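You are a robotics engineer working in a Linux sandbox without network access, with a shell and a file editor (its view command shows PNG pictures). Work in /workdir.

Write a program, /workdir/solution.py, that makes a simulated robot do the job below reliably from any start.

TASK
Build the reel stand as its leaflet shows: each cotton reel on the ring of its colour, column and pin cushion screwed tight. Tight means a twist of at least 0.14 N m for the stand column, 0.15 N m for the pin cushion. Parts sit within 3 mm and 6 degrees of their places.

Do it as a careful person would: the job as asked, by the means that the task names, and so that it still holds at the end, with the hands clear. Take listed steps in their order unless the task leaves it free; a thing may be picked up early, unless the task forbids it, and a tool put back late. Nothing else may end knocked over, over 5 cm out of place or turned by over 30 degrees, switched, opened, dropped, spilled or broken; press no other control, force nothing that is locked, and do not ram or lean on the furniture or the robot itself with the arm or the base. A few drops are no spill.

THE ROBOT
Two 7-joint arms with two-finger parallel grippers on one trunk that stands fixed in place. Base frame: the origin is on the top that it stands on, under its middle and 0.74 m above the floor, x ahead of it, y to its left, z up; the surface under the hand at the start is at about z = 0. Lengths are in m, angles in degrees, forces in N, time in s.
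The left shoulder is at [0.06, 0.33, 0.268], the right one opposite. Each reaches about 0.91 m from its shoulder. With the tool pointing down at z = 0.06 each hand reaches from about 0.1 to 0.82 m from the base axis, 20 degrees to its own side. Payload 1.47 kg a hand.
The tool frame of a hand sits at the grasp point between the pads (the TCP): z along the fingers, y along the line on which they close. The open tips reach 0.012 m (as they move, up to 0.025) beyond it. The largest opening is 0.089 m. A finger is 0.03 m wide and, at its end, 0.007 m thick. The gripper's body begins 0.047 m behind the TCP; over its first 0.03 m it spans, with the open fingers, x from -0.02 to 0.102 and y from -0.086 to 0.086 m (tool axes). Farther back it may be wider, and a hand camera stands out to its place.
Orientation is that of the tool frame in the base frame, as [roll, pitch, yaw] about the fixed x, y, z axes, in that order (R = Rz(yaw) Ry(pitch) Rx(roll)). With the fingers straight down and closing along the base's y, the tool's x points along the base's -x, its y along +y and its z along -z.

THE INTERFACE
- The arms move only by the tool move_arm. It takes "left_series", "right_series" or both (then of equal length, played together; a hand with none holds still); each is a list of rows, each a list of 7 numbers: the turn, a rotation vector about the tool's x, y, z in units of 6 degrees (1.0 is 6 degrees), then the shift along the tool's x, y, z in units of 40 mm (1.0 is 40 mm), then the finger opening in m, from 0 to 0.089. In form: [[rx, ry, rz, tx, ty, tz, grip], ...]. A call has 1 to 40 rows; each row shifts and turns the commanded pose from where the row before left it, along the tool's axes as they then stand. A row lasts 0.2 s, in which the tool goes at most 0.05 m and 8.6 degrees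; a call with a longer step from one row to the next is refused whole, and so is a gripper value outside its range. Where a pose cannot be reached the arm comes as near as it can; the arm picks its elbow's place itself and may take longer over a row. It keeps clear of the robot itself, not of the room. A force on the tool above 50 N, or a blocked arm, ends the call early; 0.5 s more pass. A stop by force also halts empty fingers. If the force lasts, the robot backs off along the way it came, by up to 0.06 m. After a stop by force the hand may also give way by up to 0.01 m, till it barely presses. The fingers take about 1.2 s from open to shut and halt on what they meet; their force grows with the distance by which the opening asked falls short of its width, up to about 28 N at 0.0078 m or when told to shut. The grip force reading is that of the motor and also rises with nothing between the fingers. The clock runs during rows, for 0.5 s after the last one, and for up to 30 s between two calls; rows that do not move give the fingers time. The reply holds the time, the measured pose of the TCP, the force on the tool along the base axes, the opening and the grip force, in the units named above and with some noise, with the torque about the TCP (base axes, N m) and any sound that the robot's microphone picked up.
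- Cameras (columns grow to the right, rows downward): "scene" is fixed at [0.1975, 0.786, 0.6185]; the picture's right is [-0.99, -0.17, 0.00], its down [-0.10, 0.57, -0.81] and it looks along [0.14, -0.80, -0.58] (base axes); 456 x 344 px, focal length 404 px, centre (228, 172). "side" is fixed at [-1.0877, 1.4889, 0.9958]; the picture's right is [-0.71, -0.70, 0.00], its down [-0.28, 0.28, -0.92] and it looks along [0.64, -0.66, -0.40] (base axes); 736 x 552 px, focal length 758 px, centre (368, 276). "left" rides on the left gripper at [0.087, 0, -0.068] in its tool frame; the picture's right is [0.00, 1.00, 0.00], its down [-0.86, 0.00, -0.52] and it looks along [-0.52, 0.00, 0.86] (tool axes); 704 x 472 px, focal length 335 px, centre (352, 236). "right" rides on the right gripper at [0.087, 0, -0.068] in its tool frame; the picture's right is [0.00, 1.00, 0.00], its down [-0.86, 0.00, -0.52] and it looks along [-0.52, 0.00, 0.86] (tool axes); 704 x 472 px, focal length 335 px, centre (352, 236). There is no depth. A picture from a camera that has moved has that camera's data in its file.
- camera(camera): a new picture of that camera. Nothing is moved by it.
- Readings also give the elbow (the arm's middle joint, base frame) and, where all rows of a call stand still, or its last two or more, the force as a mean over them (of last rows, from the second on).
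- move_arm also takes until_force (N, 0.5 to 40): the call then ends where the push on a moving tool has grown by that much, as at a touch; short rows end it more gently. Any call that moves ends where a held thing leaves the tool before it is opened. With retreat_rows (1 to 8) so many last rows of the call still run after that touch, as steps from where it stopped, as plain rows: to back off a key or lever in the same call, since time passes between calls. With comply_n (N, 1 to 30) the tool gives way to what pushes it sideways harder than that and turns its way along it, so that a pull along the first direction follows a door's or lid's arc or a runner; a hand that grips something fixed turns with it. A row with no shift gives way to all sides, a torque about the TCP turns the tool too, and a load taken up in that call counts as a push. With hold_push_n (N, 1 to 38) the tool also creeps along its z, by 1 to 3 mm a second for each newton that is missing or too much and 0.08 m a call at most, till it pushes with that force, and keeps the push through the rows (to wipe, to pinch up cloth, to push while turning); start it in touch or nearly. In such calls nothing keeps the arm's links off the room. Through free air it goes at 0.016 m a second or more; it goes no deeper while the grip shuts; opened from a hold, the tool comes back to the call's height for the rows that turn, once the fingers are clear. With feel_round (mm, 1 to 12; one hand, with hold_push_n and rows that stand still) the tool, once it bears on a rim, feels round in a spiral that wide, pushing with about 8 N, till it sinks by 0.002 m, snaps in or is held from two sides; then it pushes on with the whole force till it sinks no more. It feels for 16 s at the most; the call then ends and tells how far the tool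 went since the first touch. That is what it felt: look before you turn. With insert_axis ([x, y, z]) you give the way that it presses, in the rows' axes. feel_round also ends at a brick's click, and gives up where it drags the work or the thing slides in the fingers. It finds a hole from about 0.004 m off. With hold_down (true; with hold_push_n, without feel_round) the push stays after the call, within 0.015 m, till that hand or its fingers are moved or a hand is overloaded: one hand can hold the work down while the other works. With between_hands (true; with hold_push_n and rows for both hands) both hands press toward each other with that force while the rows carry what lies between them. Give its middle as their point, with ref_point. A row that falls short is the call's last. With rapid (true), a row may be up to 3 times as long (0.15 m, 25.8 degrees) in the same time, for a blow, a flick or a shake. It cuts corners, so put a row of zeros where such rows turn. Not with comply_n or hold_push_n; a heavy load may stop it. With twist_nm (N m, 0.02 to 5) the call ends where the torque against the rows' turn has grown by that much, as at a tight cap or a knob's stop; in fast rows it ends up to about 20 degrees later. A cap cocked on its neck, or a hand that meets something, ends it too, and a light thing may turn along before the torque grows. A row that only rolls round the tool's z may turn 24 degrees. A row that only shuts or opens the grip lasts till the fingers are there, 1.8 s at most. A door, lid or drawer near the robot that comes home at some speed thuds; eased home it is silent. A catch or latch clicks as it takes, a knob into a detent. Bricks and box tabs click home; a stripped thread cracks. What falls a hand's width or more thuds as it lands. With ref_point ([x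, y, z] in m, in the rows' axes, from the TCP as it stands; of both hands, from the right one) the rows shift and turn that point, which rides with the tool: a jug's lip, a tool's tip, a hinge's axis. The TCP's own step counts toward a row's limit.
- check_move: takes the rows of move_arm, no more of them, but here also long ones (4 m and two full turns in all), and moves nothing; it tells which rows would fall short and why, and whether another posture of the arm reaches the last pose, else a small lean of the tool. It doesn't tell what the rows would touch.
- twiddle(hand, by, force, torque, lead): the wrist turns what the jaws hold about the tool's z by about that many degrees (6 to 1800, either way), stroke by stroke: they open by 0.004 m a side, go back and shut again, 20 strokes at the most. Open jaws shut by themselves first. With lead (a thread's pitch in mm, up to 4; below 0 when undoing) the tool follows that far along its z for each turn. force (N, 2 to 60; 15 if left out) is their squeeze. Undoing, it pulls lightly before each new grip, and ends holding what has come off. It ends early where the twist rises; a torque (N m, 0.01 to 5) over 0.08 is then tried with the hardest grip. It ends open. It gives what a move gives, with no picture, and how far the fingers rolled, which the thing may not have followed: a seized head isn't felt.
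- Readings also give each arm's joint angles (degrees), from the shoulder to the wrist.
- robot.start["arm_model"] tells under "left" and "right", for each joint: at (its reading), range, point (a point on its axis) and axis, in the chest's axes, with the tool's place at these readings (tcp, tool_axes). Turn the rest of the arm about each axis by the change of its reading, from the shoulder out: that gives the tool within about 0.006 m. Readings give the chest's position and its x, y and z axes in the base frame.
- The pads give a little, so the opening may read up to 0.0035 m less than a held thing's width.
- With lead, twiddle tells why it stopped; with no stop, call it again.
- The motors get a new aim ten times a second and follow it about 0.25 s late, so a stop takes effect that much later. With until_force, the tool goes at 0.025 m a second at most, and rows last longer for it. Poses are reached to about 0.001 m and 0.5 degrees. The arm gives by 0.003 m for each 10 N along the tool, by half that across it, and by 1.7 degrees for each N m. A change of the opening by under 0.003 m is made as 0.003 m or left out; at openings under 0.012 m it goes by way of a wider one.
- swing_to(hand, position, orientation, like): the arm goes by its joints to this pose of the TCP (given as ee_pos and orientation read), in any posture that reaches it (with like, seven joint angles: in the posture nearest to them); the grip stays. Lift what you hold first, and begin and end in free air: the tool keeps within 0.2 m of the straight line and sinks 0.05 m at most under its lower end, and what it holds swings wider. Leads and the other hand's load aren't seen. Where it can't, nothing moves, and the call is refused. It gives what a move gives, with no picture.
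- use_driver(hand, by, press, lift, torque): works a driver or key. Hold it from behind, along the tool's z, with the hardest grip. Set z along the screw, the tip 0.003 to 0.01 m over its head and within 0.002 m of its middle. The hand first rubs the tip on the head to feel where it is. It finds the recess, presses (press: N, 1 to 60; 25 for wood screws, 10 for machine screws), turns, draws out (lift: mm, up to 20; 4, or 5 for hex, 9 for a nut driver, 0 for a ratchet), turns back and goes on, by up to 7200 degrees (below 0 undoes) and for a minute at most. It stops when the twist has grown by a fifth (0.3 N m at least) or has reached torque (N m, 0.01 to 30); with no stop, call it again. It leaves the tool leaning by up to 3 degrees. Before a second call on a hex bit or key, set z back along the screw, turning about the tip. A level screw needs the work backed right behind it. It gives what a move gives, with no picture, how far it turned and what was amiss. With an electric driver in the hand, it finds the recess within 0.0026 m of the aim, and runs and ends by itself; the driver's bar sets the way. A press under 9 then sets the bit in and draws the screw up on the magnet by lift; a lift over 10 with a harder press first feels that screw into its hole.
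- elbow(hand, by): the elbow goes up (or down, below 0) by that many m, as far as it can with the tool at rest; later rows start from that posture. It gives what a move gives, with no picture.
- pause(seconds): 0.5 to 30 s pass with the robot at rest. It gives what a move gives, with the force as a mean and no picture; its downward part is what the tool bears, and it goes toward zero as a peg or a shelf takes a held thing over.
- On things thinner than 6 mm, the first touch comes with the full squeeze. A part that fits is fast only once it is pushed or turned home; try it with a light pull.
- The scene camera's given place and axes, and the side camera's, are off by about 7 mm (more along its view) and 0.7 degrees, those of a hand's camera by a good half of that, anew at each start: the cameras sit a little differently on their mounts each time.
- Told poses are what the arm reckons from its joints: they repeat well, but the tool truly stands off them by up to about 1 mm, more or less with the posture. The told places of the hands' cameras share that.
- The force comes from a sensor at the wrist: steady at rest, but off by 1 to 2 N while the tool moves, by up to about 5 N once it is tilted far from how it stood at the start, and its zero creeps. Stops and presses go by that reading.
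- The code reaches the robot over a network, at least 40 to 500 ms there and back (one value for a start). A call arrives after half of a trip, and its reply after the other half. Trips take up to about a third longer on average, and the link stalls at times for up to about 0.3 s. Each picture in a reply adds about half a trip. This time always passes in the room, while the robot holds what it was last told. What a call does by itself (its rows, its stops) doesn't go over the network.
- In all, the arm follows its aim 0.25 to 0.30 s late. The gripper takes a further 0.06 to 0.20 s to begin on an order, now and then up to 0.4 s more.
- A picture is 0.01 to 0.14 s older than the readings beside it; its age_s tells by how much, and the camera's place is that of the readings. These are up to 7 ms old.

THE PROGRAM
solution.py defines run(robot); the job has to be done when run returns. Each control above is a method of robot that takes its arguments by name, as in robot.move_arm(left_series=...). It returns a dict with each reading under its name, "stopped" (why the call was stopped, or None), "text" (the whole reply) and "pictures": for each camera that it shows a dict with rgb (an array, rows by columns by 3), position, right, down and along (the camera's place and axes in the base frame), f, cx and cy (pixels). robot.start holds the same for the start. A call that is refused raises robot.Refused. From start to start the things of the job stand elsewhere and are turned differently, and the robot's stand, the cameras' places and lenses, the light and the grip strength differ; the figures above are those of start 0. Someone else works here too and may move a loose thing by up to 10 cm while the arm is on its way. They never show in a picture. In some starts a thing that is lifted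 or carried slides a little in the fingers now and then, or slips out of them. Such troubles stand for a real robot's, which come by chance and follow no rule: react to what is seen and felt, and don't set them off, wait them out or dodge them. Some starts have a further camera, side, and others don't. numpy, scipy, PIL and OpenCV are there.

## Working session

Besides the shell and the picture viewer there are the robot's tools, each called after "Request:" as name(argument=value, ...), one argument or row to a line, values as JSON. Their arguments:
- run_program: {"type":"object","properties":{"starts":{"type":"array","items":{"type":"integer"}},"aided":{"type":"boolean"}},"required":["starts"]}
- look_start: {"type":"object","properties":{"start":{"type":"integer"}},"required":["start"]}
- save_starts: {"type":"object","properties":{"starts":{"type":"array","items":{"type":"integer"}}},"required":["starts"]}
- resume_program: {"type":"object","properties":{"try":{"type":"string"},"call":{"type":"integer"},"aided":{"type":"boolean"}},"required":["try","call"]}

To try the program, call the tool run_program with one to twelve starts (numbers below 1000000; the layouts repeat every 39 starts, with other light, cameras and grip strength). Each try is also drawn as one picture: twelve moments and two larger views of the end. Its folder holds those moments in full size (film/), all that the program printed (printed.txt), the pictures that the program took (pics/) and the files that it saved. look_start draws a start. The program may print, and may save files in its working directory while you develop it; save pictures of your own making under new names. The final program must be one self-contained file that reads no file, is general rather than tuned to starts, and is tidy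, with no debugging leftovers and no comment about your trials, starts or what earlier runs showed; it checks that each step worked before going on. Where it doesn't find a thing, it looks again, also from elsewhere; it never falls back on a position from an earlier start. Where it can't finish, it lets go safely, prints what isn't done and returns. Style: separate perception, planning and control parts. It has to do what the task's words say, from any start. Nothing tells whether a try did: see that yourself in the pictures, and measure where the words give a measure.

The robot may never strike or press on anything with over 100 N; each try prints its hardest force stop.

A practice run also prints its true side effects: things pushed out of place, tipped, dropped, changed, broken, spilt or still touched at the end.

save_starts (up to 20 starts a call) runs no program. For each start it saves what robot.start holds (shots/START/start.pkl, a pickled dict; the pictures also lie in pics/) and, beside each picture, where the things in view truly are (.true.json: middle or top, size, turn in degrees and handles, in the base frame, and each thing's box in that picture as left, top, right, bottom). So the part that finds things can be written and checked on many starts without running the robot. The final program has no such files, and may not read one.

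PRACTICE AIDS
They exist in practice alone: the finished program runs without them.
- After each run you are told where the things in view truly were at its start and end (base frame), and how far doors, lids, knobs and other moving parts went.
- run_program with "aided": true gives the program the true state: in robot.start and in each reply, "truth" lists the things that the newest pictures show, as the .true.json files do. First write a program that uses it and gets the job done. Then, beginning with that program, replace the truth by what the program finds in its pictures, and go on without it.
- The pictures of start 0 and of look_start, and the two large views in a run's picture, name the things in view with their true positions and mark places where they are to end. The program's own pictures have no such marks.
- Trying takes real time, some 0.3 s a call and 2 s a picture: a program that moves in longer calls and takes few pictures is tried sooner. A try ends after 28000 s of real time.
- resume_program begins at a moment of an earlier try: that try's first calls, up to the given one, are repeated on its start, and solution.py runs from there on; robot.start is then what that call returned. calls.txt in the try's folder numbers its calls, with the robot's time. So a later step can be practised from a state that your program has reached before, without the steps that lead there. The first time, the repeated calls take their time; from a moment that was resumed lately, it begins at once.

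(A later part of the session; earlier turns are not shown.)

```bash
cd /workdir && cat src/c0_view.py src/c1_edges.py src/c2_find.py
```

```text
# =============================================================================
# Perception: pictures and the materials in them
# =============================================================================

# A colour is (log red/green, log blue/green, log brightness). Sheen and shade spread a material
# along a line in the first two: its pale end, its pure end, the line's width, the range of
# brightness and how common the material is.
COLOUR_LINES = {
    "wood": ((0.12, -0.16), (0.29, -0.45), 0.035, (4.1, 5.5), 1.0),
    "red": ((0.24, 0.05), (0.93, 0.03), 0.06, (3.5, 5.4), 0.7),
    "yellow": ((0.13, -0.36), (0.18, -0.91), 0.04, (3.8, 5.4), 0.5),
    "green": ((-0.19, -0.15), (-0.40, -0.38), 0.045, (3.4, 5.0), 0.4),
    "blue": ((-0.16, 0.22), (-0.34, 0.43), 0.035, (3.5, 5.2), 0.4),
    "purple": ((0.06, 0.16), (0.31, 0.45), 0.05, (3.4, 5.2), 0.4),
    "dark": ((0.17, -0.06), (0.37, -0.27), 0.04, (3.4, 4.8), 1.0),
    "grey": ((-0.01, 0.01), (0.03, -0.04), 0.028, (4.0, 5.6), 0.5),
    "hole": ((-0.05, 0.05), (0.25, -0.25), 0.12, (2.0, 3.2), 2.0),
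    "table": ((-0.08, 0.02), (-0.17, -0.09), 0.025, (3.9, 5.4), 2.0),
    "felt": ((-0.05, 0.08), (-0.11, 0.15), 0.02, (3.9, 5.4), 2.0),
}
MATERIALS = tuple(COLOUR_LINES)


class Palette:
    """A table of how likely each material is for each colour."""

    LOW, CELL, COUNT = np.float32([-0.7, -1.2, 2.0]), np.float32([0.0125, 0.0125, 0.25]), (150, 150, 15)

    def __init__(self):
        colours = self.LOW + (grid(*map(np.arange, self.COUNT)) + 0.5) * self.CELL
        noise = 1.2 * np.exp(-colours[:, 2])
        densities = []
        for pale, pure, width, (dim, bright), share in COLOUR_LINES.values():
            width = np.hypot(width, noise)
            off = rod_distance(colours[:, :2], pale, pure, 0) / width
            beyond = np.maximum(0, np.maximum(dim - colours[:, 2], colours[:, 2] - bright)) / 0.2
            area = width * (2.5 * width + np.linalg.norm(np.subtract(pure, pale)))
            densities.append(share / area * (1 + (off ** 2 + beyond ** 2) / 8) ** -5)
        total = np.sum(densities, 0) + 0.3
        self.chances = np.float32(np.transpose(densities) / total[:, None])
        self.log_density = np.log(total)

    def cells(self, colours):
        cells = np.clip(((colours - self.LOW) / self.CELL).astype(np.int32), 0, np.int32(self.COUNT) - 1)
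        return (cells[..., 0] * self.COUNT[1] + cells[..., 1]) * self.COUNT[2] + cells[..., 2]

    def cast_of(self, colours):
        """The colour cast whose removal makes the colours most like the known materials."""
        cast = np.zeros(3)
        for step in (0.02, 0.004):
            casts = cast + step * grid(np.arange(-9, 10), np.arange(-9, 10), [0])
            cast = casts[np.argmax([self.log_density[self.cells(colours - each)].mean() for each in casts])]
        return np.float32(cast)


PALETTE = Palette()


@dataclass(eq=False)
class Camera:
    """What is known of a hand's camera."""
    mount: np.ndarray = field(default_factory=CAMERA_MOUNT.copy)
    cast: np.ndarray = field(default_factory=lambda: np.zeros(3, np.float32))


class View:
    """One picture from a hand's camera."""

    def __init__(self, picture, camera, tool, opening, robot_hulls=()):
        self.camera, self.tool, self.opening, self.robot_hulls = camera, tool, opening, list(robot_hulls)
        self.focal, self.centre = picture["f"], np.array([picture["cx"], picture["cy"]])
        self.rgb = picture["rgb"]
        self.size = np.array(self.rgb.shape[1::-1])
        smooth = cv2.GaussianBlur(self.rgb.astype(np.float32), (0, 0), 0.7)
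        self.colours = smooth @ np.float32([[0.33, 1.2, 0.6], [0.33, -1.2, 0.6], [0.33, 0, -1.2]])
        self.slant = self._slant()
        self.classify()

    def _slant(self):
        """At each pixel the cosine and sine of twice the direction across an edge, fading where there is none."""
        soft = cv2.GaussianBlur(self.colours, (0, 0), 0.8)
        across, down = (cv2.Sobel(soft, cv2.CV_32F, *order, scale=1 / 8) for order in ((1, 0), (0, 1)))
        doubled = np.dstack([(across ** 2 - down ** 2).sum(-1), (2 * across * down).sum(-1)])
        return cv2.GaussianBlur(doubled / ((across ** 2 + down ** 2).sum(-1, keepdims=True) + 4.0 ** 2), (0, 0), 0.7)

    def log_colours(self):
        logs = np.log(cv2.GaussianBlur(self.rgb.astype(np.float32), (0, 0), 0.9) + 8)
        return logs @ np.float32([[1, 0, 1 / 3], [-1, -1, 1 / 3], [0, 1, 1 / 3]])

    def classify(self):
        self.cells = PALETTE.cells(self.log_colours() - self.camera.cast)

    @property
    def pose(self):
        return self.tool @ self.camera.mount

    @property
    def eye(self):
        return self.pose[:3, 3]

    def project(self, points):
        local = carry(inverse(self.pose), points)
        return self.focal * local[..., :2] / np.maximum(local[..., 2:], MM) + self.centre

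    def colours_at(self, pixels):
        return cv2.remap(self.colours, np.float32(pixels - 0.5), None, cv2.INTER_LINEAR,
                         borderMode=cv2.BORDER_REPLICATE)

    def lookup(self, image, pixels):
        columns, rows = (np.clip(pixels[..., k], 0, self.size[k] - 1).astype(np.intp) for k in (0, 1))
        return image[rows, columns]

    def chance(self, pixels, material):
        return PALETTE.chances[self.lookup(self.cells, pixels), material]

    def sees(self, points, occluders=()):
        """Which points lie in the picture, hidden neither by the fingers nor by the occluders."""
        pixels = self.project(points)
        seen = ((pixels > 4) & (pixels < self.size - 4)).all(-1)
        local, eye = carry(inverse(self.tool), points), self.camera.mount[:3, 3]
        for low, high in finger_boxes(self.opening):
            seen &= ~ray_hits_box(eye, local, low, high)
        eye = self.eye
        for thing in occluders:
            if seen.any():
                seen[seen] = ~thing.hides(eye, points[seen])
        return seen

    def finger_hulls(self):
        return [carry(self.tool, grid(*box.T)) for box in finger_boxes(self.opening)]

    def clear_of(self, hulls):
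        """Mask of the pixels that show none of these convex bodies."""
        mask = np.zeros(self.size[::-1], np.uint8)
        mask[2:-2, 2:-2] = 1
        for corners in hulls:
            corners = corners[carry(inverse(self.pose), corners)[:, 2] > 10 * MM]
            if len(corners) > 2:
                outline = cv2.convexHull(np.int32(np.clip(self.project(corners), -9000, 9000)))
                cv2.fillConvexPoly(mask, outline, 0)
        return cv2.erode(mask, np.ones((3, 3), np.uint8))


def balance_colours(camera, views):
    colours = np.vstack([view.log_colours()[5:view.size[1] * 6 // 10:13, 5::17].reshape(-1, 3) for view in views])
    camera.cast = PALETTE.cast_of(colours)
    for view in views:
        view.classify()
# =============================================================================
# Perception: fitting a thing's outline to the edges in pictures
# =============================================================================

@dataclass
class Edges:
    """Points of a thing where a picture should show an edge."""
    points: np.ndarray
    tangents: np.ndarray
    inward: np.ndarray
    material: np.ndarray

    def __getitem__(self, keep):
        return Edges(*(values[keep] for values in vars(self).values()))

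    @staticmethod
    def join(pieces):
        return Edges(*(np.concatenate(values) for values in zip(*(vars(piece).values() for piece in pieces))))


def spokes(radius, spacing):
    angles = np.linspace(0, 2 * np.pi, int(np.clip(2 * np.pi * radius / spacing, 12, 120)), endpoint=False)
    return np.column_stack([np.cos(angles), np.sin(angles), 0 * angles])


def circle_edges(centre, radius, material, spacing=3 * MM):
    out = spokes(radius, spacing)
    return Edges(centre + radius * out, np.cross(UP, out), -out, np.full(len(out), MATERIALS.index(material)))


def turned_edges(part, eye, spacing=2 * MM):
    """Silhouette, rims and material borders of a turned part, seen from a point of its own frame."""
    shape, pieces = part.shape, []
    corners, runs, normals = shape.outline, shape.runs, shape.normals
    materials = [MATERIALS.index(name) for name in part.materials]
    off_axis, azimuth = max(np.hypot(eye[0], eye[1]), 1e-6), np.arctan2(eye[1], eye[0])
    for k, (radius, height) in enumerate(corners):
        if normals[k, 0] > 0.1:
            count = max(1, int(np.linalg.norm(runs[k]) / spacing))
            r, h = (corners[k] + (np.arange(count)[:, None] + 0.5) / count * runs[k]).T
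            cosine = (r - normals[k, 1] / normals[k, 0] * (eye[2] - h)) / off_axis
            r, h, swing = r[abs(cosine) < 1], h[abs(cosine) < 1], np.arccos(cosine[abs(cosine) < 1])
            for side in (-1, 1):
                out = np.column_stack([np.cos(azimuth + side * swing), np.sin(azimuth + side * swing), 0 * r])
                pieces.append(Edges(r[:, None] * out + h[:, None] * UP, unit(runs[k, 0] * out + runs[k, 1] * UP),
                                    -normals[k, 0] * out - normals[k, 1] * UP, np.full(len(r), materials[k])))
        if radius > 0:
            out = spokes(radius, spacing)
            points = radius * out + height * UP
            below, above = (((n[0] * out + n[1] * UP) * (eye - points)).sum(1) > 0 for n in normals[[k - 1, k]])
            ridge = runs[k] @ normals[k - 1] < -0.7 * np.linalg.norm(runs[k])
            keep = below | above if ridge or materials[k - 1] != materials[k] else below ^ above
            use_above = above & ~(below & (materials[k - 1] < materials[k]))
            into = np.where(use_above[:, None], runs[k], -runs[k - 1])
            pieces.append(Edges(points, np.cross(UP, out), unit(into[:, :1] * out + into[:, 1:] * UP),
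                                np.where(use_above, materials[k], materials[k - 1]))[keep])
    edges = Edges.join(pieces)
    ray = edges.points[:, None] + np.geomspace(MM, 2 * shape.bound, 20)[:, None] * unit(eye - edges.points)[:, None]
    return edges[shape.distance(ray).min(1) > -0.5 * MM]


def foot_edges(_foot, _eye):
    return Edges.join([circle_edges(ring_place(colour), RING_RADIUS, colour) for colour in COLOURS])


def placed_edges(part, place, eye, spacing=2 * MM):
    """The edges of a part that has this place in the frame of the eye."""
    edges, back = turned_edges(part, carry(inverse(place), eye), spacing), place[:3, :3].T
    return Edges(carry(place, edges.points), edges.tangents @ back, edges.inward @ back, edges.material)


def stand_edges(fitted):
    """The outline of the foot with these parts on it."""
    return lambda foot, eye: Edges.join([foot_edges(foot, eye)] + [placed_edges(part, part.seat, eye, 3 * MM) for part in fitted])


def polygon_edges(corners, material):
    corners = np.asarray(corners, float)
    return Edges.join([line_edges(start, end, unit(corners.mean(0) - (start + end) / 2), material)
                       for start, end in zip(corners, np.roll(corners, -1, 0))])


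def rectangle(half_x, half_y, z):
    return np.array([[-1, -1, 1], [1, -1, 1], [1, 1, 1], [-1, 1, 1]]) * [half_x, half_y, z]


def board_edges(_board, _eye):
    return polygon_edges(rectangle(*(BOARD_SIZE[:2] / 2 - BOARD_FRAME), BOARD_SIZE[2]), "felt")


def block_edges(_block, _eye):
    return polygon_edges(rectangle(*(BLOCK_SIZE[:2] / 2), BLOCK_SIZE[2]), "wood")


def leaflet_edges(_leaflet, _eye):
    return polygon_edges(LEAFLET_FACE, "grey")


def line_edges(start, end, inward, material, spacing=5 * MM):
    points = np.linspace(start, end, int(np.linalg.norm(np.subtract(end, start)) / spacing) + 2)[1:-1]
    return Edges(points, np.tile(unit(np.subtract(end, start)), (len(points), 1)),
                 np.tile(inward, (len(points), 1)), np.full(len(points), MATERIALS.index(material)))


def find_edges(view, body, edges, reach):
    """Search across each expected edge, up to reach pixels: its normal, offset and strength."""
    points = carry(body, edges.points)
    pixels = view.project(points)
    along = unit(view.project(points + 0.1 * MM * edges.tangents @ body[:3, :3].T) - pixels)
    normals = along @ [[0, 1], [-1, 0]]
    inward = view.project(points + 0.1 * MM * edges.inward @ body[:3, :3].T) - pixels
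    normals *= np.where((normals * inward).sum(1, keepdims=True) > 0, -1, 1)
    step = 0.5 if reach <= 4 else 1.0
    half = int(2 / step)
    offsets = np.arange(-reach - 2, reach + 2 + step / 2, step)
    probes = pixels[:, None] + offsets[:, None] * normals[:, None]
    colours = sum(view.colours_at(probes + k * along[:, None]) for k in (-1, 0, 1)) / 3
    chances = view.chance(probes, edges.material[:, None])
    count = len(offsets) - 2 * half

    def fall(values, span):
        return sum(values[:, half - k:half - k + count] - values[:, half + k:half + k + count]
                   for k in range(1, span + 1)) / span

    contrast = np.linalg.norm(fall(colours, half // 2), axis=-1)
    offsets = offsets[half:-half]
    merit = np.sqrt(contrast) * (0.35 + fall(chances, half)) * np.exp(-0.5 * (offsets / reach) ** 2)
    peaks = np.zeros_like(contrast, bool)
    peaks[:, 1:-1] = (contrast[:, 1:-1] >= contrast[:, :-2]) & (contrast[:, 1:-1] > contrast[:, 2:])
    best = np.clip(np.where(peaks, merit, -1).argmax(1), 1, count - 2)
    rows = np.arange(len(best))
    before, here, after = (contrast[rows, best + k] for k in (-1, 0, 1))
    fine = np.clip(0.5 * (before - after) / np.minimum(before - 2 * here + after, -1e-6), -0.5, 0.5)
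    strength = np.clip(merit[rows, best] / 4, 0, 1) * peaks[rows, best]
    return normals, offsets[best] + step * fine, strength


def visible_edges(view, thing, body, outline, occluders):
    eye = carry(inverse(body), view.eye)
    edges = outline(thing, eye)
    return edges[view.sees(carry(body, edges.points), occluders)]


def edge_equations(view, body, edges, reach):
    """Pixel offsets to the edges found, their weights, and their derivatives by body and camera."""
    normals, offsets, strength = find_edges(view, body, edges, reach)
    local = carry(inverse(view.pose) @ body, edges.points)
    by_point = view.focal / local[:, 2:] * np.column_stack([normals, -(normals * local[:, :2]).sum(1) / local[:, 2]])
    in_body = by_point @ (view.pose[:3, :3].T @ body[:3, :3])
    by_body = np.hstack([in_body, np.cross(edges.points, in_body)])
    by_camera = -np.hstack([by_point, np.cross(local, by_point)])
    return offsets, strength, by_body, by_camera


@dataclass
class Fit:
    """A fitted pose, the share and number of edges that bear it out, and how far it is off in units of the spread."""
    pose: np.ndarray
    support: float
    count: int
    strain: float = 0.0


def fit_outline(views, thing, outline, spread, reaches=(8, 5, 3, 2, 2), occluders=(), camera=None, start=(0,) * 6):
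    """Move a thing, beginning with the start step, until its outline lies on the edges in the views.

    spread is how far it may be off; like start, six figures in its own axes, in mm and degrees.
    All edges may seem a little too far out or in. With a camera, its mount is corrected as well."""
    units = np.repeat([MM, np.radians(1)], 3)
    sigma = np.concatenate([np.maximum(spread, 1e-3) * units, [0.8], np.repeat([8, 0.7], 3) * units])[:13 if camera else 7]
    total = np.pad(start * units, (0, len(sigma) - 6))
    body = nudged(thing.pose, total[:6])
    views = [view for view in views if not isinstance(thing, Part) or view.sees(thing.hull()).any()]
    for reach in reaches:
        seen = [(view, visible_edges(view, thing, body, outline, occluders)) for view in views]
        rows = [edge_equations(view, body, edges, reach) for view, edges in seen if len(edges.points)]
        if not rows:
            return Fit(body, 0.0, 0)
        offsets, strength, by_body, by_camera = (np.concatenate(column) for column in zip(*rows))
        jacobian = np.column_stack([by_body, np.ones(len(offsets)), by_camera])[:, :len(sigma)]
        step, total[6] = np.zeros(len(sigma)), 0
        for scale in np.geomspace(reach, max(0.5, reach / 5), 6):
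            weights = 0.5 * strength / (1 + ((offsets - jacobian @ step) / scale) ** 2) ** 2
            step = np.linalg.solve((jacobian.T * weights) @ jacobian + np.diag(sigma ** -2),
                                   (jacobian.T * weights) @ offsets - total / sigma ** 2)
        total += step
        body = nudged(body, step[:6])
        if camera:
            camera.mount = nudged(camera.mount, step[7:])
    support = strength * (np.abs(offsets - jacobian @ step) < 0.9)
    return Fit(body, float(support.mean()), len(support), float(np.linalg.norm(total[:6] / sigma[:6])))
# =============================================================================
# Perception: finding the board, the block, the leaflet and the foot
# =============================================================================

TABLE_AREA = np.array([[-0.06, -0.70], [0.72, 0.66]])


def area_round(point, reach):
    return point[:2] + [[-reach], [reach]]


class Evidence:
    """Views, less the pixels that show the robot or things that are known already."""

    def __init__(self, views, known=()):
        self.views, hulls = list(views), [thing.hull() for thing in known]
        self.masks = {view: view.clear_of(view.finger_hulls() + view.robot_hulls + hulls) for view in self.views}

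    def shown(self, view, points, pixels):
        return view.lookup(self.masks[view], pixels)

    def read(self, view, points, materials):
        """At the points: whether the view shows them, and the chance of the materials there."""
        pixels = view.project(points)
        shown = self.shown(view, points, pixels)
        return shown, shown * view.chance(pixels, materials)

    def read_edges(self, view, points, tangents):
        """At the points: whether the view shows them, and how clearly an edge runs along the tangents."""
        pixels = view.project(points)
        shown = self.shown(view, points, pixels)
        x, y = np.moveaxis(unit(view.project(points + MM * tangents) - pixels), -1, 0)
        slant = view.lookup(view.slant, pixels)
        return shown, shown * (slant[..., 0] * (y * y - x * x) - slant[..., 1] * 2 * x * y)

    def showing(self, point, radius):
        """The views that may show something within the radius of the point."""
        around = point + radius * np.vstack([np.zeros(3), np.eye(3), -np.eye(3)])
        return [view for view in self.views if self.shown(view, around, view.project(around)).any()]

    def peaks(self, material, height, size, area, count, scene=None):
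        """Places in the area where the views agree on a patch of the material."""
        cell = 4 * MM
        xs, ys = (np.arange(low, high, cell) for low, high in area.T)
        points = grid(xs, ys, [height])
        shown, chances = np.sum([self.read(view, points, MATERIALS.index(material)) for view in self.views], 0)
        inner, outer = (ndimage.gaussian_filter((chances / (shown + 1)).reshape(len(xs), len(ys)), width * size / cell)
                        for width in (0.7, 2.5))
        patches = inner - 0.9 * outer
        tops = ((patches == ndimage.maximum_filter(patches, 7)) * patches).ravel() * (scene.likelihood(points) if scene else 1)
        order = np.argsort(-tops)[:count]
        return points[order[tops[order] > 0.015]]


class LayeredEvidence(Evidence):
    """Views in which known things hide only what lies behind them; slower, but right amid other things."""

    def __init__(self, views, known=()):
        self.views, self.known = list(views), list(known)

    def shown(self, view, points, pixels):
        return view.sees(points.reshape(-1, 3), self.known).reshape(points.shape[:-1])


def climb(score, starts, spread, rounds=6, tries=40):
    """Improve each start by ever smaller random steps; the best figures of all, and their score."""
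    random = np.random.default_rng(0)
    starts = np.array(starts, float)
    for k in range(rounds):
        steps = random.normal(size=(len(starts), tries, starts.shape[1])) * spread * 0.62 ** k
        steps[:, 0] = 0
        candidates = starts[:, None] + steps
        scores = score(candidates.reshape(-1, starts.shape[1])).reshape(len(starts), tries)
        starts, best = candidates[np.arange(len(starts)), scores.argmax(1)], scores.max(1)
        keep = np.argsort(-best)[:max(2, len(starts) // 2)]
        starts, best = starts[keep], best[keep]
    return starts[0], float(best[0])


def find_pattern(evidence, pattern, starts, spread):
    """The level pose in which a pattern best explains the views; starts are x, y, z and turn."""
    points, materials, weights = (np.concatenate(column) for column in zip(*(
        (spots, np.full(len(spots), MATERIALS.index(name)), np.full(len(spots), weight / len(spots)))
        for spots, name, weight in pattern)))

    def score(figures):
        turns = Rotation.from_euler("z", figures[:, 3:], degrees=True).as_matrix()
        world = figures[:, None, :3] + points @ turns.transpose(0, 2, 1)
        shown, chances = np.sum([evidence.read(view, world, materials) for view in evidence.views], 0)
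        return chances @ weights / (shown @ np.maximum(weights, 0) + 0.25)

    starts = np.array(starts, float)
    if not len(starts):
        return pose(), 0.0
    best, quality = climb(score, starts[np.argsort(-score(starts))[:6]], spread, rounds=7)
    return pose(best[:3], turn(UP, best[3])), quality


def border(corners, spacing):
    return np.vstack([np.linspace(start, end, int(np.linalg.norm(end - start) / spacing) + 1, endpoint=False)
                      for start, end in zip(corners, np.roll(corners, -1, 0))])


def find_board(evidence):
    half = BOARD_SIZE[:2] / 2
    pattern = [(border(rectangle(*(half - inset), BOARD_SIZE[2]), 0.04), name, weight) for inset, name, weight in
               ((0.012, "felt", 0.5), (0.05, "felt", 0.5), (-0.004, "felt", -0.5))]
    spots = evidence.peaks("felt", BOARD_SIZE[2], 0.12, TABLE_AREA, 1)
    starts = [(x + dx, y + dy, 0, yaw) for x, y, _ in spots
              for dx, dy, yaw in grid([-0.03, 0, 0.03], np.linspace(-0.15, 0.15, 11), range(-30, 31, 6))]
    place, quality = find_pattern(evidence, pattern, starts, [0.015, 0.02, 0, 3])
    return Box(place, BOARD_SIZE), quality


def find_block(evidence, board, area):
    half, top = BLOCK_SIZE[:2] / 2, BLOCK_SIZE[2]
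    pattern = [(border(rectangle(*(half - 4 * MM), top), 0.012), "wood", 0.6),
               (grid([0], PIN_SPACING * np.arange(-2, 3), top + np.array([0.015, 0.03, 0.045])), "wood", 0.4),
               (border(rectangle(*(half + 6 * MM), top), 0.016), "wood", -0.5)]
    starts = [(x, y + dy, BOARD_SIZE[2], bearing(board.pose[:3, 0]))
              for x, y, _ in evidence.peaks("wood", BOARD_SIZE[2] + top, 0.03, area, 4)
              for dy in np.linspace(-0.06, 0.06, 7)]
    place, quality = find_pattern(evidence, pattern, starts, [0.01, 0.015, 0, 3])
    return Box(place, BLOCK_SIZE), quality


def find_leaflet(evidence, board):
    def on_face(across, up):
        return np.array([LEAFLET_FACE[0] * [1, 0, 1] + y * EY + s * unit(LEAFLET_FACE[3] - LEAFLET_FACE[0])
                         for y, s in grid(across, up)])

    half = LEAFLET_SIZE[1] / 2
    along, rising = np.linspace(-half + 0.01, half - 0.01, 21), np.linspace(0.01, 0.12, 8)
    pattern = [(on_face(along, [0.005, 0.014]), "grey", 0.6), (on_face([0.006 - half, half - 0.006], rising), "grey", 0.4),
               (on_face(along, [-0.008]), "grey", -0.5), (on_face([-0.008 - half, half + 0.008], rising), "grey", -0.4)]
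    starts = [(*carry(board.pose, [BOARD_SIZE[0] / 2 + x, y, 0]), bearing(board.pose[:3, 0]))
              for x, y in grid(np.arange(0, 0.12, 0.01), np.arange(-0.2, 0.21, 0.02))]
    place, quality = find_pattern(evidence, pattern, starts, [0.008, 0.015, 0, 3])
    return Leaflet(place), quality


def find_foot(evidence, area=TABLE_AREA):
    ring = spokes(1, 0.8)
    pattern = [(ring_place(colour) + 0.7 * RING_RADIUS * ring, colour, 0.14) for colour in COLOURS]
    pattern.append((0.025 * ring + FOOT_TOP * UP, "dark", 0.3))
    starts = [(*(spot - turn(UP, yaw) @ ring_place(colour))[:2], BOARD_SIZE[2], yaw) for colour in ("yellow", "red", "blue")
              for spot in evidence.peaks(colour, BOARD_SIZE[2] + FOOT_TOP, 0.012, area, 3) for yaw in range(0, 360, 10)]
    place, quality = find_pattern(evidence, pattern, starts, [0.005, 0.005, 0.002, 5])
    return Part("foot", place), quality
```

```bash
cd /workdir && cat src/c3_parts.py src/d_kin.py src/e1_plan.py
```

```text
# =============================================================================
# Perception: finding the small parts, on the table, on the stand and in the hand
# =============================================================================

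REST_TILTS = {"column": (90, 0), "pin": (90,), "reel": (0, 90, 60), "thimble": (0, 90, 130, 180),
              "dish": (0, 180), "cushion": (0, 70, 165)}
# The material by which a part is first spotted, the height at which, and the size of its patch.
TELLTALES = {"column": ("dark", 0.020, 0.014), "pin": ("wood", 0.009, 0.005), "reel": ("thread", 0.025, 0.010),
             "thimble": ("grey", 0.016, 0.006), "dish": ("wood", 0.015, 0.024), "cushion": ("red", 0.034, 0.016)}


class Looks:
    """For each angle between a part's axis and the eye: points that show it, points just beside it, and its edges."""

    STEP, INSIDE, BESIDE, EDGES = 5, 64, 24, 64

    def __init__(self, kind):
        part = Part(kind, pose(), COLOURS[0])
        self.shape = part.shape
        towards = [np.array([np.sin(a), 0, np.cos(a)]) for a in np.radians(np.arange(0, 181, self.STEP))]
        self.points, self.segments = map(np.array, zip(*map(self._surface, towards)))
        self.weights = np.repeat([1 / self.INSIDE, -0.6 / self.BESIDE], [self.INSIDE, self.BESIDE])
        outlines = [turned_edges(part, self.shape.middle + 0.2 * toward, MM) for toward in towards]
        counts = np.array([len(edges.points) for edges in outlines])
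        outlines = [edges[np.linspace(0, count - 1, self.EDGES).astype(int)] for edges, count in zip(outlines, counts)]
        self.edge_points = np.array([edges.points - self.shape.middle for edges in outlines])
        self.edge_tangents = np.array([edges.tangents for edges in outlines])
        self.edge_lengths = counts / counts.mean()

    def _surface(self, toward):
        shape = self.shape
        spread = (np.arange(1000)[:, None] * [0.7548777, 0.5698403]) % 1 * 2 - 1
        half = np.array([shape.radius, shape.radius * abs(toward[2]) + shape.height / 2 * toward[0]]) + 6 * MM
        probe = (spread * half) @ [EY, np.cross(toward, EY)] + shape.bound * toward
        nearest, least = probe.copy(), np.full(len(probe), np.inf)
        for _ in range(24):
            distance = shape.distance(probe + shape.middle)
            nearer = (distance < least) & (least > 0.3 * MM)
            nearest[nearer], least[nearer] = probe[nearer], distance[nearer]
            probe = probe - np.maximum(distance, 0.3 * MM)[:, None] * toward
        chosen = nearest[np.concatenate([np.resize(np.flatnonzero(least <= 0.3 * MM), self.INSIDE),
                                         np.resize(np.flatnonzero((least > 2 * MM) & (least < 6 * MM)), self.BESIDE)])]
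        section = np.column_stack([np.hypot(chosen[:, 0], chosen[:, 1]), chosen[:, 2] + shape.middle[2]])
        return chosen, np.argmin([rod_distance(section, corner, corner + run, 0)
                                  for corner, run in zip(shape.outline, shape.runs)], 0)

    def facing(self, eye, middles, axes):
        """For parts with these middles and axes: which of the looks the eye sees, and in what axes."""
        toward = unit(eye - middles)
        cosine = (toward * axes).sum(1)
        side = unit(toward - cosine[:, None] * axes + 1e-9)
        angles = np.round(np.degrees(np.arccos(np.clip(cosine, -1, 1))) / self.STEP).astype(int)
        return angles, np.stack([side, np.cross(axes, side), axes], 1)


LOOKS = {kind: Looks(kind) for kind in FITTINGS}


def match_terms(evidence, part, middles, axes):
    """For each place of the part: how well the materials agree, how well the edges, and in how many views."""
    looks = LOOKS[part.kind]
    materials = np.array([MATERIALS.index(name) for name in part.materials])[looks.segments]
    colour, coloured, edge, edged = np.zeros((4, len(middles)))
    for view in evidence.showing(middles.mean(0), part.shape.bound + np.ptp(middles, axis=0).max() / 2):
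        angles, frames = looks.facing(view.eye, middles, axes)
        shown, chances = evidence.read(view, middles[:, None] + looks.points[angles] @ frames, materials[angles])
        colour += chances @ looks.weights
        coloured += shown @ np.maximum(looks.weights, 0)
        shown, clearness = evidence.read_edges(view, middles[:, None] + looks.edge_points[angles] @ frames,
                                               looks.edge_tangents[angles] @ frames)
        edge += shown.mean(1) * 0.25 + (clearness - 0.25 * shown).mean(1) * looks.edge_lengths[angles]
        edged += shown.mean(1)
    return colour / (coloured + 0.2), edge / (edged + 0.2), coloured


def match_part(evidence, part, middles, axes):
    colour, edge, _ = match_terms(evidence, part, middles, axes)
    return (colour + edge) / 2


def judge(views, part, others):
    """How well the views bear out the part where it is thought to be, from 0 to 1."""
    return float(match_part(LayeredEvidence(views, others), part, part.middle[None], part.axis[None])[0])


def thread_colour(views, reel, others):
    """The colour of a reel's thread, and its share of all the votes."""
    looks, evidence, votes = LOOKS["reel"], LayeredEvidence(views, others), np.full(len(COLOURS), 1e-6)
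    for view in views:
        (angle,), (frame,) = looks.facing(view.eye, reel.middle[None], reel.axis[None])
        thread = (np.array(reel.shape.materials)[looks.segments[angle]] == "thread") & (looks.weights > 0)
        points = reel.middle + looks.points[angle, thread] @ frame
        votes += [evidence.read(view, points, MATERIALS.index(colour))[1].sum() for colour in COLOURS]
    return COLOURS[votes.argmax()], votes.max() / (votes.sum() + 2)


def resting(shape, scene, figures):
    """Middles and axes of a shape that lies on the floor; figures are x, y, azimuth and tilt."""
    azimuth, tilt = np.radians(figures[:, 2:].T)
    axes = np.column_stack([np.sin(tilt) * np.cos(azimuth), np.sin(tilt) * np.sin(azimuth), np.cos(tilt)])
    across = np.column_stack([-np.sin(azimuth), np.cos(azimuth), 0 * tilt])
    rims = (shape.rings(8) - shape.middle) @ np.stack([np.cross(across, axes), across, axes], 1)
    rims[..., :2] += figures[:, None, :2]
    return np.column_stack([figures[:, :2], (scene.floor(rims) - rims[..., 2]).max(1)]), axes


def centred(shape, middle, axis):
    return pose(middle - shape.middle[2] * axis, axes_along(axis))


def rest_pose(shape, scene, spot, azimuth, tilt):
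    (middle,), (axis,) = resting(shape, scene, np.array([[*spot[:2], azimuth, tilt]], float))
    return centred(shape, middle, axis)


def rest_near(evidence, scene, part, spot, tilt, reach):
    """The best way for the part to rest near the spot at about that tilt, and its match."""
    starts = [(*spot[:2], azimuth, tilt) for azimuth in range(0, 360, 45 if tilt % 180 else 120)]
    best, score = climb(lambda figures: match_part(evidence, part, *resting(part.shape, scene, figures)),
                        starts, [reach, reach, 22, 6 if tilt % 180 or part.kind == "dish" else 0], rounds=7)
    return rest_pose(part.shape, scene, best[:2], *best[2:]), score


def hovering(scene, part):
    """How far the part's lowest point is above the floor."""
    rims = carry(part.pose, part.shape.rings(24))
    return float((rims[:, 2] - scene.floor(rims)).min())


def polished(views, part, guess, others, spread=(3, 3, 3, 8, 8, 0)):
    """A copy of the part with its outline fitted from a guess, and how well the views bear it out."""
    trial = replace(part, pose=guess)
    trial.pose = fit_outline(views, trial, turned_edges, spread, (5, 3, 2, 2), others).pose
    return trial, judge(views, trial, others)


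def clashes(part, others):
    """Whether the part would take up the room of another thing."""
    core = np.array([part.at(share * part.shape.height) for share in (0.25, 0.5, 0.75)])
    return any(other.distance(core).min() < 0 or (isinstance(other, Part) and other.kind == part.kind
               and np.linalg.norm(other.middle - part.middle) < 1.4 * part.shape.radius) for other in others)


def find_part(views, scene, part, area=TABLE_AREA, hints=()):
    """The pose in which a loose part best explains the views, and how well, from 0 to 1."""
    others, (material, height, size) = scene.things(but=[part]), TELLTALES[part.kind]
    evidence = Evidence(views, [thing for thing in others if thing is not scene.foot or part.kind == "column"]
                        + (scene.frame() if part.kind == "pin" else []))
    spots = [*hints, *evidence.peaks(part.colour if material == "thread" else material, height, size, area, 6, scene)]
    guesses = []
    for k, spot in enumerate(spots):
        if all(np.linalg.norm((spot - earlier)[:2]) > size for earlier in spots[:k]):
            guesses += [rest_near(evidence, scene, part, spot, tilt, 0.6 * size + 2 * MM) for tilt in REST_TILTS[part.kind]]
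        if guesses and max(score for _, score in guesses) > 0.6:
            break
    guesses = [guess for guess, _ in sorted(guesses, key=lambda each: -each[1])[:4]]
    if part.kind == "column" and guesses:
        guesses.append(pose(carry(guesses[0], COLUMN_BODY * UP), axes_along(-guesses[0][:3, 2])))
    results = [(part.pose, 0.0)]
    for guess in guesses:
        trial, score = polished(views, part, guess, others)
        in_the_open = match_terms(evidence, trial, trial.middle[None], trial.axis[None])[2] > 0.3
        if in_the_open and not clashes(trial, others):
            results.append((trial.pose, score * scene.likelihood(trial.middle)
                            - 0.02 * max(0, abs(hovering(scene, trial)) / MM - 2.5)))
    return max(results, key=lambda result: result[1])


def find_on_mates(views, scene, part):
    """The same for a part that sits on or over its seat, or for a pin in the block."""
    fitting, others = FITTINGS[part.kind], scene.things(but=[part])
    guesses = [scene.seat(part, raised) for raised in np.arange(0, fitting.entry + MM, 5 * MM)]
    if part.kind == "pin":
        guesses += [place for place in scene.pin_places() if not any(
            separation(place, pose(pin.pose[:3, 3]))[0] < 0.01 for pin in scene.all("pin") if pin is not part)]
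    guesses = sorted(guesses, key=lambda guess: -judge(views, replace(part, pose=guess), others))[:2]
    trial, score = max((polished(views, part, guess, others, (0.4, 0.4, 3, 1, 1, 0)) for guess in guesses),
                       key=lambda result: result[1])
    return trial.pose, score


def find_in_hand(view, part, hold):
    """How a held part lies in the tool frame now, and how well the view bears that out.

    One view tells little along its line of sight, so the least slide and swivel that explain it are taken."""
    pinch = pose([0, 0, fingertip_reach(view.opening) - 10 * MM])
    place, pads = inverse(pinch) @ hold, Box(view.tool @ pinch, np.zeros(3))
    down = -UP @ view.tool[:3, :3]
    spread = [1.2 + 3 * abs(down[0]), 0.4, 1.2 + 3 * abs(down[2]), 0.7, 3, 0.7]
    results = []
    for slide, swivel in grid([0, 5, 11], [0, -7, 7, -18, 18]):
        fit = fit_outline([view], pads, lambda _, eye: placed_edges(part, place, eye), spread, (5, 3, 2, 2),
                          start=[slide * down[0], 0, slide * down[2], 0, swivel, 0])
        trial = replace(part, pose=fit.pose @ place)
        score = judge([view], trial, ())
        results.append((inverse(view.tool) @ trial.pose, score, score - 0.03 * fit.strain))
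    return max(results, key=lambda result: result[2])[:2]


def straightened(scene, part):
    """The part's pose, without the small tilt that cannot be there if it stands on a level floor."""
    level = np.ptp(scene.floor(carry(part.pose, 0.5 * part.shape.radius * spokes(1, 1)))) < MM
    stands = level and part.tilt < (3 if part.kind == "dish" else 8) and hovering(scene, part) < 3 * MM
    return centred(part.shape, part.middle, UP) if stands and not scene.stored(part) else part.pose


def judge_foot(views, scene):
    return fit_outline(views, scene.foot, foot_edges, [1, 1, 1, 0.5, 0.5, 1], (3, 2), scene.stand()[1:]).support
# =============================================================================
# Planning: kinematics
# =============================================================================

class Kinematics:
    """One arm's joints, worked out for many postures at once."""

    def __init__(self, model, chest):
        self.zero = np.radians(model["at"])
        self.limits = np.radians(model["range"])
        self.points = carry(chest, model["point"])
        self.axes = unit(model["axis"]) @ chest[:3, :3].T
        tool_axes = Rotation.from_matrix(np.transpose(model["tool_axes"])).as_matrix()
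        self.tool = chest @ pose(model["tcp"], tool_axes)
        self.shoulder = self.points[1]
        self.cross = np.array([np.cross(np.eye(3), axis) for axis in self.axes])
        self.link_of, self.link_spheres = self._skin()

    def _skin(self):
        p, a = self.points, self.axes
        wrist_end = p[6] - 0.09 * self.tool[:3, 2]
        forearm = p[4] + ((p[3] - p[4]) @ a[4]) * a[4]
        pieces = [(0, spheres([p[1] - 0.035 * a[1], p[1] + 0.035 * a[1]], 0.058)),
                  (1, spheres(np.linspace(p[1], p[2], 5)[1:], 0.065)),
                  (2, spheres([p[3] - 0.045 * a[3], p[3] + 0.045 * a[3]], 0.06)),
                  (3, spheres(np.linspace(forearm, p[4], 6)[:-1], 0.055)),
                  (4, spheres([p[4] - 0.04 * a[5], p[4] + 0.04 * a[5]], 0.052)),
                  (5, spheres([wrist_end, (wrist_end + p[6]) / 2], 0.048))]
        return (np.concatenate([[link] * len(s) for link, s in pieces]),
                np.vstack([s for _, s in pieces]))

    def links(self, joints):
        """Each link's displacement from the model's posture: (postures, 7, 4, 4)."""
        change = (np.atleast_2d(joints) - self.zero)[..., None, None]
        spin = np.eye(3) + np.sin(change) * self.cross + (1 - np.cos(change)) * (self.cross @ self.cross)
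        moves = np.zeros(spin.shape[:2] + (4, 4))
        moves[..., :3, :3], moves[..., 3, 3] = spin, 1
        moves[..., :3, 3] = self.points - np.einsum("njab,jb->nja", spin, self.points)
        for j in range(1, 7):
            moves[:, j] = moves[:, j - 1] @ moves[:, j]
        return moves

    def tools(self, joints):
        return self.links(joints)[:, 6] @ self.tool

    def body(self, joints):
        """Spheres that cover the arm: (postures, spheres, 4)."""
        moves = self.links(joints)[:, self.link_of]
        centres = np.einsum("nsab,sb->nsa", moves[..., :3, :3], self.link_spheres[:, :3]) + moves[..., :3, 3]
        radii = np.broadcast_to(self.link_spheres[:, 3:], centres.shape[:2] + (1,))
        return np.concatenate([centres, radii], -1)

    def _jacobian(self, joints):
        moves = self.links(joints)
        tools = moves[:, 6] @ self.tool
        axes = np.einsum("njab,jb->nja", moves[..., :3, :3], self.axes)
        points = np.einsum("njab,jb->nja", moves[..., :3, :3], self.points) + moves[..., :3, 3]
        linear = np.cross(axes, tools[:, None, :3, 3] - points)
        return tools, np.concatenate([linear, 0.3 * axes], -1).transpose(0, 2, 1)

    def solve(self, targets, seeds, rounds=40, margin=np.radians(6)):
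        """Postures near the seeds that reach the targets, and which of them do."""
        joints = np.array(seeds, float)
        low, high = self.limits[:, 0] + margin, self.limits[:, 1] - margin
        for _ in range(rounds + 1):
            joints = np.clip(joints, low, high)
            tools, jacobian = self._jacobian(joints)
            spin = Rotation.from_matrix(targets[..., :3, :3] @ tools[:, :3, :3].transpose(0, 2, 1))
            error = np.hstack([targets[..., :3, 3] - tools[:, :3, 3], 0.3 * spin.as_rotvec()])
            miss = np.linalg.norm(error, axis=1)
            if miss.max() < 2e-4:
                break
            pull = np.einsum("nij,ni->nj", jacobian, error)
            pinned = ((joints <= low) & (pull < 0)) | ((joints >= high) & (pull > 0))
            jacobian = jacobian * ~pinned[:, None]
            damped = jacobian @ jacobian.transpose(0, 2, 1) + 4e-4 * np.eye(6)
            step = np.einsum("nij,ni->nj", jacobian, np.linalg.solve(damped, error[..., None])[..., 0])
            joints += step / np.maximum(1, np.abs(step).max(1, keepdims=True) / 0.35)
        return np.clip(joints, low, high), miss < 1e-3

    def seeds(self, target):
        """Elbow-up first guesses for a tool pose."""
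        wrist = target[:3, 3] - 0.25 * target[:3, 2] - self.shoulder
        swivel = np.arctan2(wrist[1], wrist[0]) * np.sign(self.axes[0, 2])
        guesses = np.array([[swivel - 0.8 * lean, bend, lean, 2.1, 0, 1.2, roll]
                            for lean, bend in ((0, 0.0), (0.9, 0.2), (-0.9, 0.2))
                            for roll in (-2.1, 0.0, 2.1)])
        return guesses

    def awkwardness(self, joints):
        """Low for postures with the elbow up, far from joint limits and singularities."""
        joints = np.atleast_2d(joints)
        room = np.minimum(joints - self.limits[:, 0], self.limits[:, 1] - joints)
        _, jacobian = self._jacobian(joints)
        weakest = np.linalg.svd(jacobian, compute_uv=False)[:, -1]
        return ((np.clip(0.45 - room, 0, None) / 0.3) ** 2).sum(1) + 0.15 * (joints[:, 2] ** 2 + joints[:, 4] ** 2) \
            + (np.clip(0.12 - weakest, 0, None) / 0.05) ** 2
# =============================================================================
# Planning: free space, postures and ways
# =============================================================================

def post_distance(points, x, y, radius, top):
    over = np.stack([np.hypot(points[..., 0] - x, points[..., 1] - y) - radius, points[..., 2] - top], -1)
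    return np.linalg.norm(np.maximum(over, 0), axis=-1) + np.minimum(over.max(-1), 0)


def mast_distance(points):
    return np.minimum.reduce([
        post_distance(points, -0.01, 0, 0.049, 0.05), post_distance(points, -0.01, 0, 0.036, 0.09),
        box_distance(points - [-0.03, 0, 0.095], np.array([0.092, 0.03, 0.013])),
        rod_distance(points, [-0.005, 0, 0.1], [-0.18, 0, 0.83], 0.02)])


def pedestal_distance(points, shoulder):
    return np.minimum.reduce([post_distance(points, shoulder[0], shoulder[1], 0.065, 0.012),
                              post_distance(points, shoulder[0], shoulder[1], 0.052, shoulder[2] + 0.05)])


def placed(poses, balls):
    """Spheres of a frame at each of its poses: (poses, spheres, 4)."""
    centres = np.einsum("nab,sb->nsa", poses[:, :3, :3], balls[:, :3]) + poses[:, None, :3, 3]
    return np.concatenate([centres, np.broadcast_to(balls[:, 3:], centres.shape[:2] + (1,))], -1)


def sphere_gap(balls, others):
    gaps = np.linalg.norm(balls[:, :, None, :3] - others[:, :3], axis=-1) - balls[:, :, None, 3] - others[:, 3]
    return gaps.min((1, 2))


class Space:
    """Tells how far a hand, its load and its arm stay from everything else."""

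    def __init__(self, scene, arms):
        self.scene, self.arms = scene, arms

    def room_gap(self, balls, ignore=(), floor=True):
        centres, radii = balls[..., :3], balls[..., 3]
        gap = (centres[..., 2] - radii).min(1) + (0 if floor else 1)
        low, high = centres.min((0, 1)), centres.max((0, 1))
        for thing in self.scene.things(but=ignore) + ([self.scene.board] if floor and self.scene.board else []):
            if isinstance(thing, Part):
                apart = np.linalg.norm(thing.middle - np.clip(thing.middle, low, high))
                if apart > thing.shape.bound + radii.max() + 0.04:
                    continue
            gap = np.minimum(gap, (thing.distance(centres) - radii).min(1))
        return gap

    def stand_gap(self, balls):
        centres = balls[..., :3]
        nearest = np.minimum.reduce([mast_distance(centres)] + [
            pedestal_distance(centres, arm.kinematics.shoulder) for arm in self.arms.values()])
        return (nearest - balls[..., 3]).min(1)

    def robot_hulls(self, arm):
        """Convex bodies round what the arm's camera may see of the robot, but for its own hand."""
        other = self.other(arm)
        hulls = [np.vstack([each.kinematics.shoulder * [1, 1, k] + 0.068 * spokes(1, 0.5) for k in (0, 1.2)])
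                 for each in self.arms.values()]
        hulls += [np.vstack([[-0.01, 0, z] + 0.052 * spokes(1, 0.5) for z in (0, 0.1)]),
                  grid([-0.125, 0.065], [-0.032, 0.032], [0.08, 0.11]),
                  carry(other.pose, grid([-0.06, 0.115], [-0.06, 0.06], [-0.2, -0.047])),
                  carry(other.pose, grid([-0.02, 0.02], [-0.08, 0.08], [-0.05, 0.025]))]
        return hulls

    def other(self, arm):
        return next(each for each in self.arms.values() if each is not arm)

    def hand_gap(self, tools, opening, ignore=(), floor=True):
        """Clearance of the hand at each tool pose; without floor, the fingers may come close to that."""
        tools = np.asarray(tools).reshape(-1, 4, 4)
        fingers, palm = placed(tools, finger_spheres(opening)), placed(tools, PALM + [0, 0, 0, 2 * MM])
        return np.minimum.reduce([self.room_gap(fingers, ignore, floor), self.room_gap(palm, ignore),
                                  self.stand_gap(np.hstack([fingers, palm])) - 8 * MM])

    def arm_gap(self, arm, joints):
        """Clearance of the arm from the room, and of arm and hand from the robot, its other arm waiting."""
        body, links = arm.kinematics.body(joints), arm.kinematics.link_of
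        palm = placed(arm.kinematics.tools(joints), PALM)
        other = self.other(arm)
        other_hand = np.vstack([PALM, finger_spheres(WIDE_OPEN)[::4]])
        others = np.vstack([other.kinematics.body(other.waiting)[0],
                            placed(other.kinematics.tools(other.waiting), other_hand)[0]])
        folded = np.linalg.norm(palm[:, :, None, :3] - body[:, None, links <= 1, :3], axis=-1) \
            - palm[:, :, None, 3] - body[:, None, links <= 1, 3]
        return np.minimum.reduce([
            self.room_gap(body[:, links >= 2]), self.stand_gap(body[:, links >= 4]),
            (mast_distance(body[..., :3]) - body[..., 3]).min(1),
            sphere_gap(np.hstack([body, palm]), others), folded.min((1, 2))])

    def postures(self, arm, tools, start=None):
        """The best chain of postures through the tool poses, with its cost; None if there is none."""
        kinematics = arm.kinematics
        joints = kinematics.seeds(tools[0]) if start is None else start[None]
        cost, chain = np.zeros(len(joints)), []
        for tool in tools:
            before, (joints, reached) = joints, kinematics.solve(tool, joints)
            if chain:
                reached &= np.abs(joints - before).max(1) < 1.6
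            gap = self.arm_gap(arm, joints)
            reached &= gap > 8 * MM
            if not reached.any():
                return None
            chain = [link[reached] for link in chain + [joints]]
            joints = chain[-1]
            cramped = (np.maximum(0, 0.04 - gap[reached]) / 0.025) ** 2
            cost = np.maximum(cost[reached], kinematics.awkwardness(joints) + cramped)
        cost = cost + 0.04 * np.abs(chain[0] - arm.joints).max(1)
        best = cost.argmin()
        return [link[best] for link in chain], float(cost[best])

    def sweep_gap(self, arm, start, end):
        """Least clearance on a swing, less the margin that the uncertain middle of a swing needs."""
        span = np.abs(end - start).max()
        share = np.linspace(0, 1, int(span / 0.06) + 3)
        joints = start + share[:, None] * (end - start)
        tools = arm.kinematics.tools(joints)
        balls = np.vstack([finger_spheres(arm.opening), PALM] + ([arm.load_spheres()] if arm.load else []))
        balls = placed(tools, balls)
        gaps = np.array([self.room_gap(balls, [arm.load]), self.stand_gap(balls), self.arm_gap(arm, joints) + 15 * MM])
        margin = np.minimum(25 * MM, 0.06 * span * np.minimum(share, 1 - share))
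        cramped_start = np.minimum(0, gaps[:, :1] - 6 * MM) * np.clip(2 - 2.5 * share, 0, 1)
        line = tools[0, :3, 3] + share[:, None] * (tools[-1, :3, 3] - tools[0, :3, 3])
        strays = np.linalg.norm(tools[:, :3, 3] - line, axis=1).max() > 0.17
        sinks = tools[:, 2, 3].min() < min(tools[0, 2, 3], tools[-1, 2, 3]) - 0.04
        return -1.0 if strays or sinks else float((gaps - margin - cramped_start).min())

    def _raised(self, arm, joints):
        """Free postures above the given one, with the tool turned the same."""
        kinematics = arm.kinematics
        tool = kinematics.tools(joints)[0]
        offsets = [0.05 * UP, 0.12 * UP, 0.22 * UP] + [rise * UP + out * side for side in (EX, EY, -EX, -EY)
                                                       for rise, out in ((0.04, 0.05), (0.14, 0.11))]
        targets = np.array([shifted(tool, offset) for offset in offsets])
        raised, reached = kinematics.solve(targets, np.tile(joints, (len(targets), 1)))
        return list(raised[reached & (self.arm_gap(arm, raised) > 0) & (self.hand_gap(targets, arm.opening, [arm.load]) > 0)])

    def way(self, arm, goal, barred=()):
        """Postures to swing through to the goal, the goal included; None if no free way is found.

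        barred lists pairs of postures between which the arm will not swing."""
        def free(first, second):
            return not any(np.abs(np.subtract(pair, [first, second])).max() < 0.05 for pair in barred) \
                and self.sweep_gap(arm, first, second) > 0

        start = arm.joints
        nodes = [start, goal]
        if free(start, goal):
            return [goal]
        nodes += self._raised(arm, start) + self._raised(arm, goal)
        for share in (0.5, 0.33, 0.67):
            middle = start + share * (goal - start)
            for bend, elbow, wrist in ((-0.2, 2.0, 1.4), (-0.5, 2.1, 1.6)):
                nodes.append(np.array([middle[0], bend, middle[2] / 2, elbow, middle[4] / 2, wrist, middle[6]]))
        length = np.abs(np.array(nodes)[:, None] - np.array(nodes)).max(-1) + 0.6
        checked = {}
        while True:
            distances, parents = dijkstra(length, indices=0, return_predecessors=True)
            if not np.isfinite(distances[1]):
                return None
            path = [1]
            while path[0] != 0:
                path.insert(0, parents[path[0]])
            for a, b in zip(path, path[1:]):
                if (a, b) not in checked:
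                    checked[a, b] = free(nodes[a], nodes[b])
                if not checked[a, b]:
                    length[a, b] = length[b, a] = np.inf
                    break
            else:
                return [nodes[index] for index in path[1:]]
```

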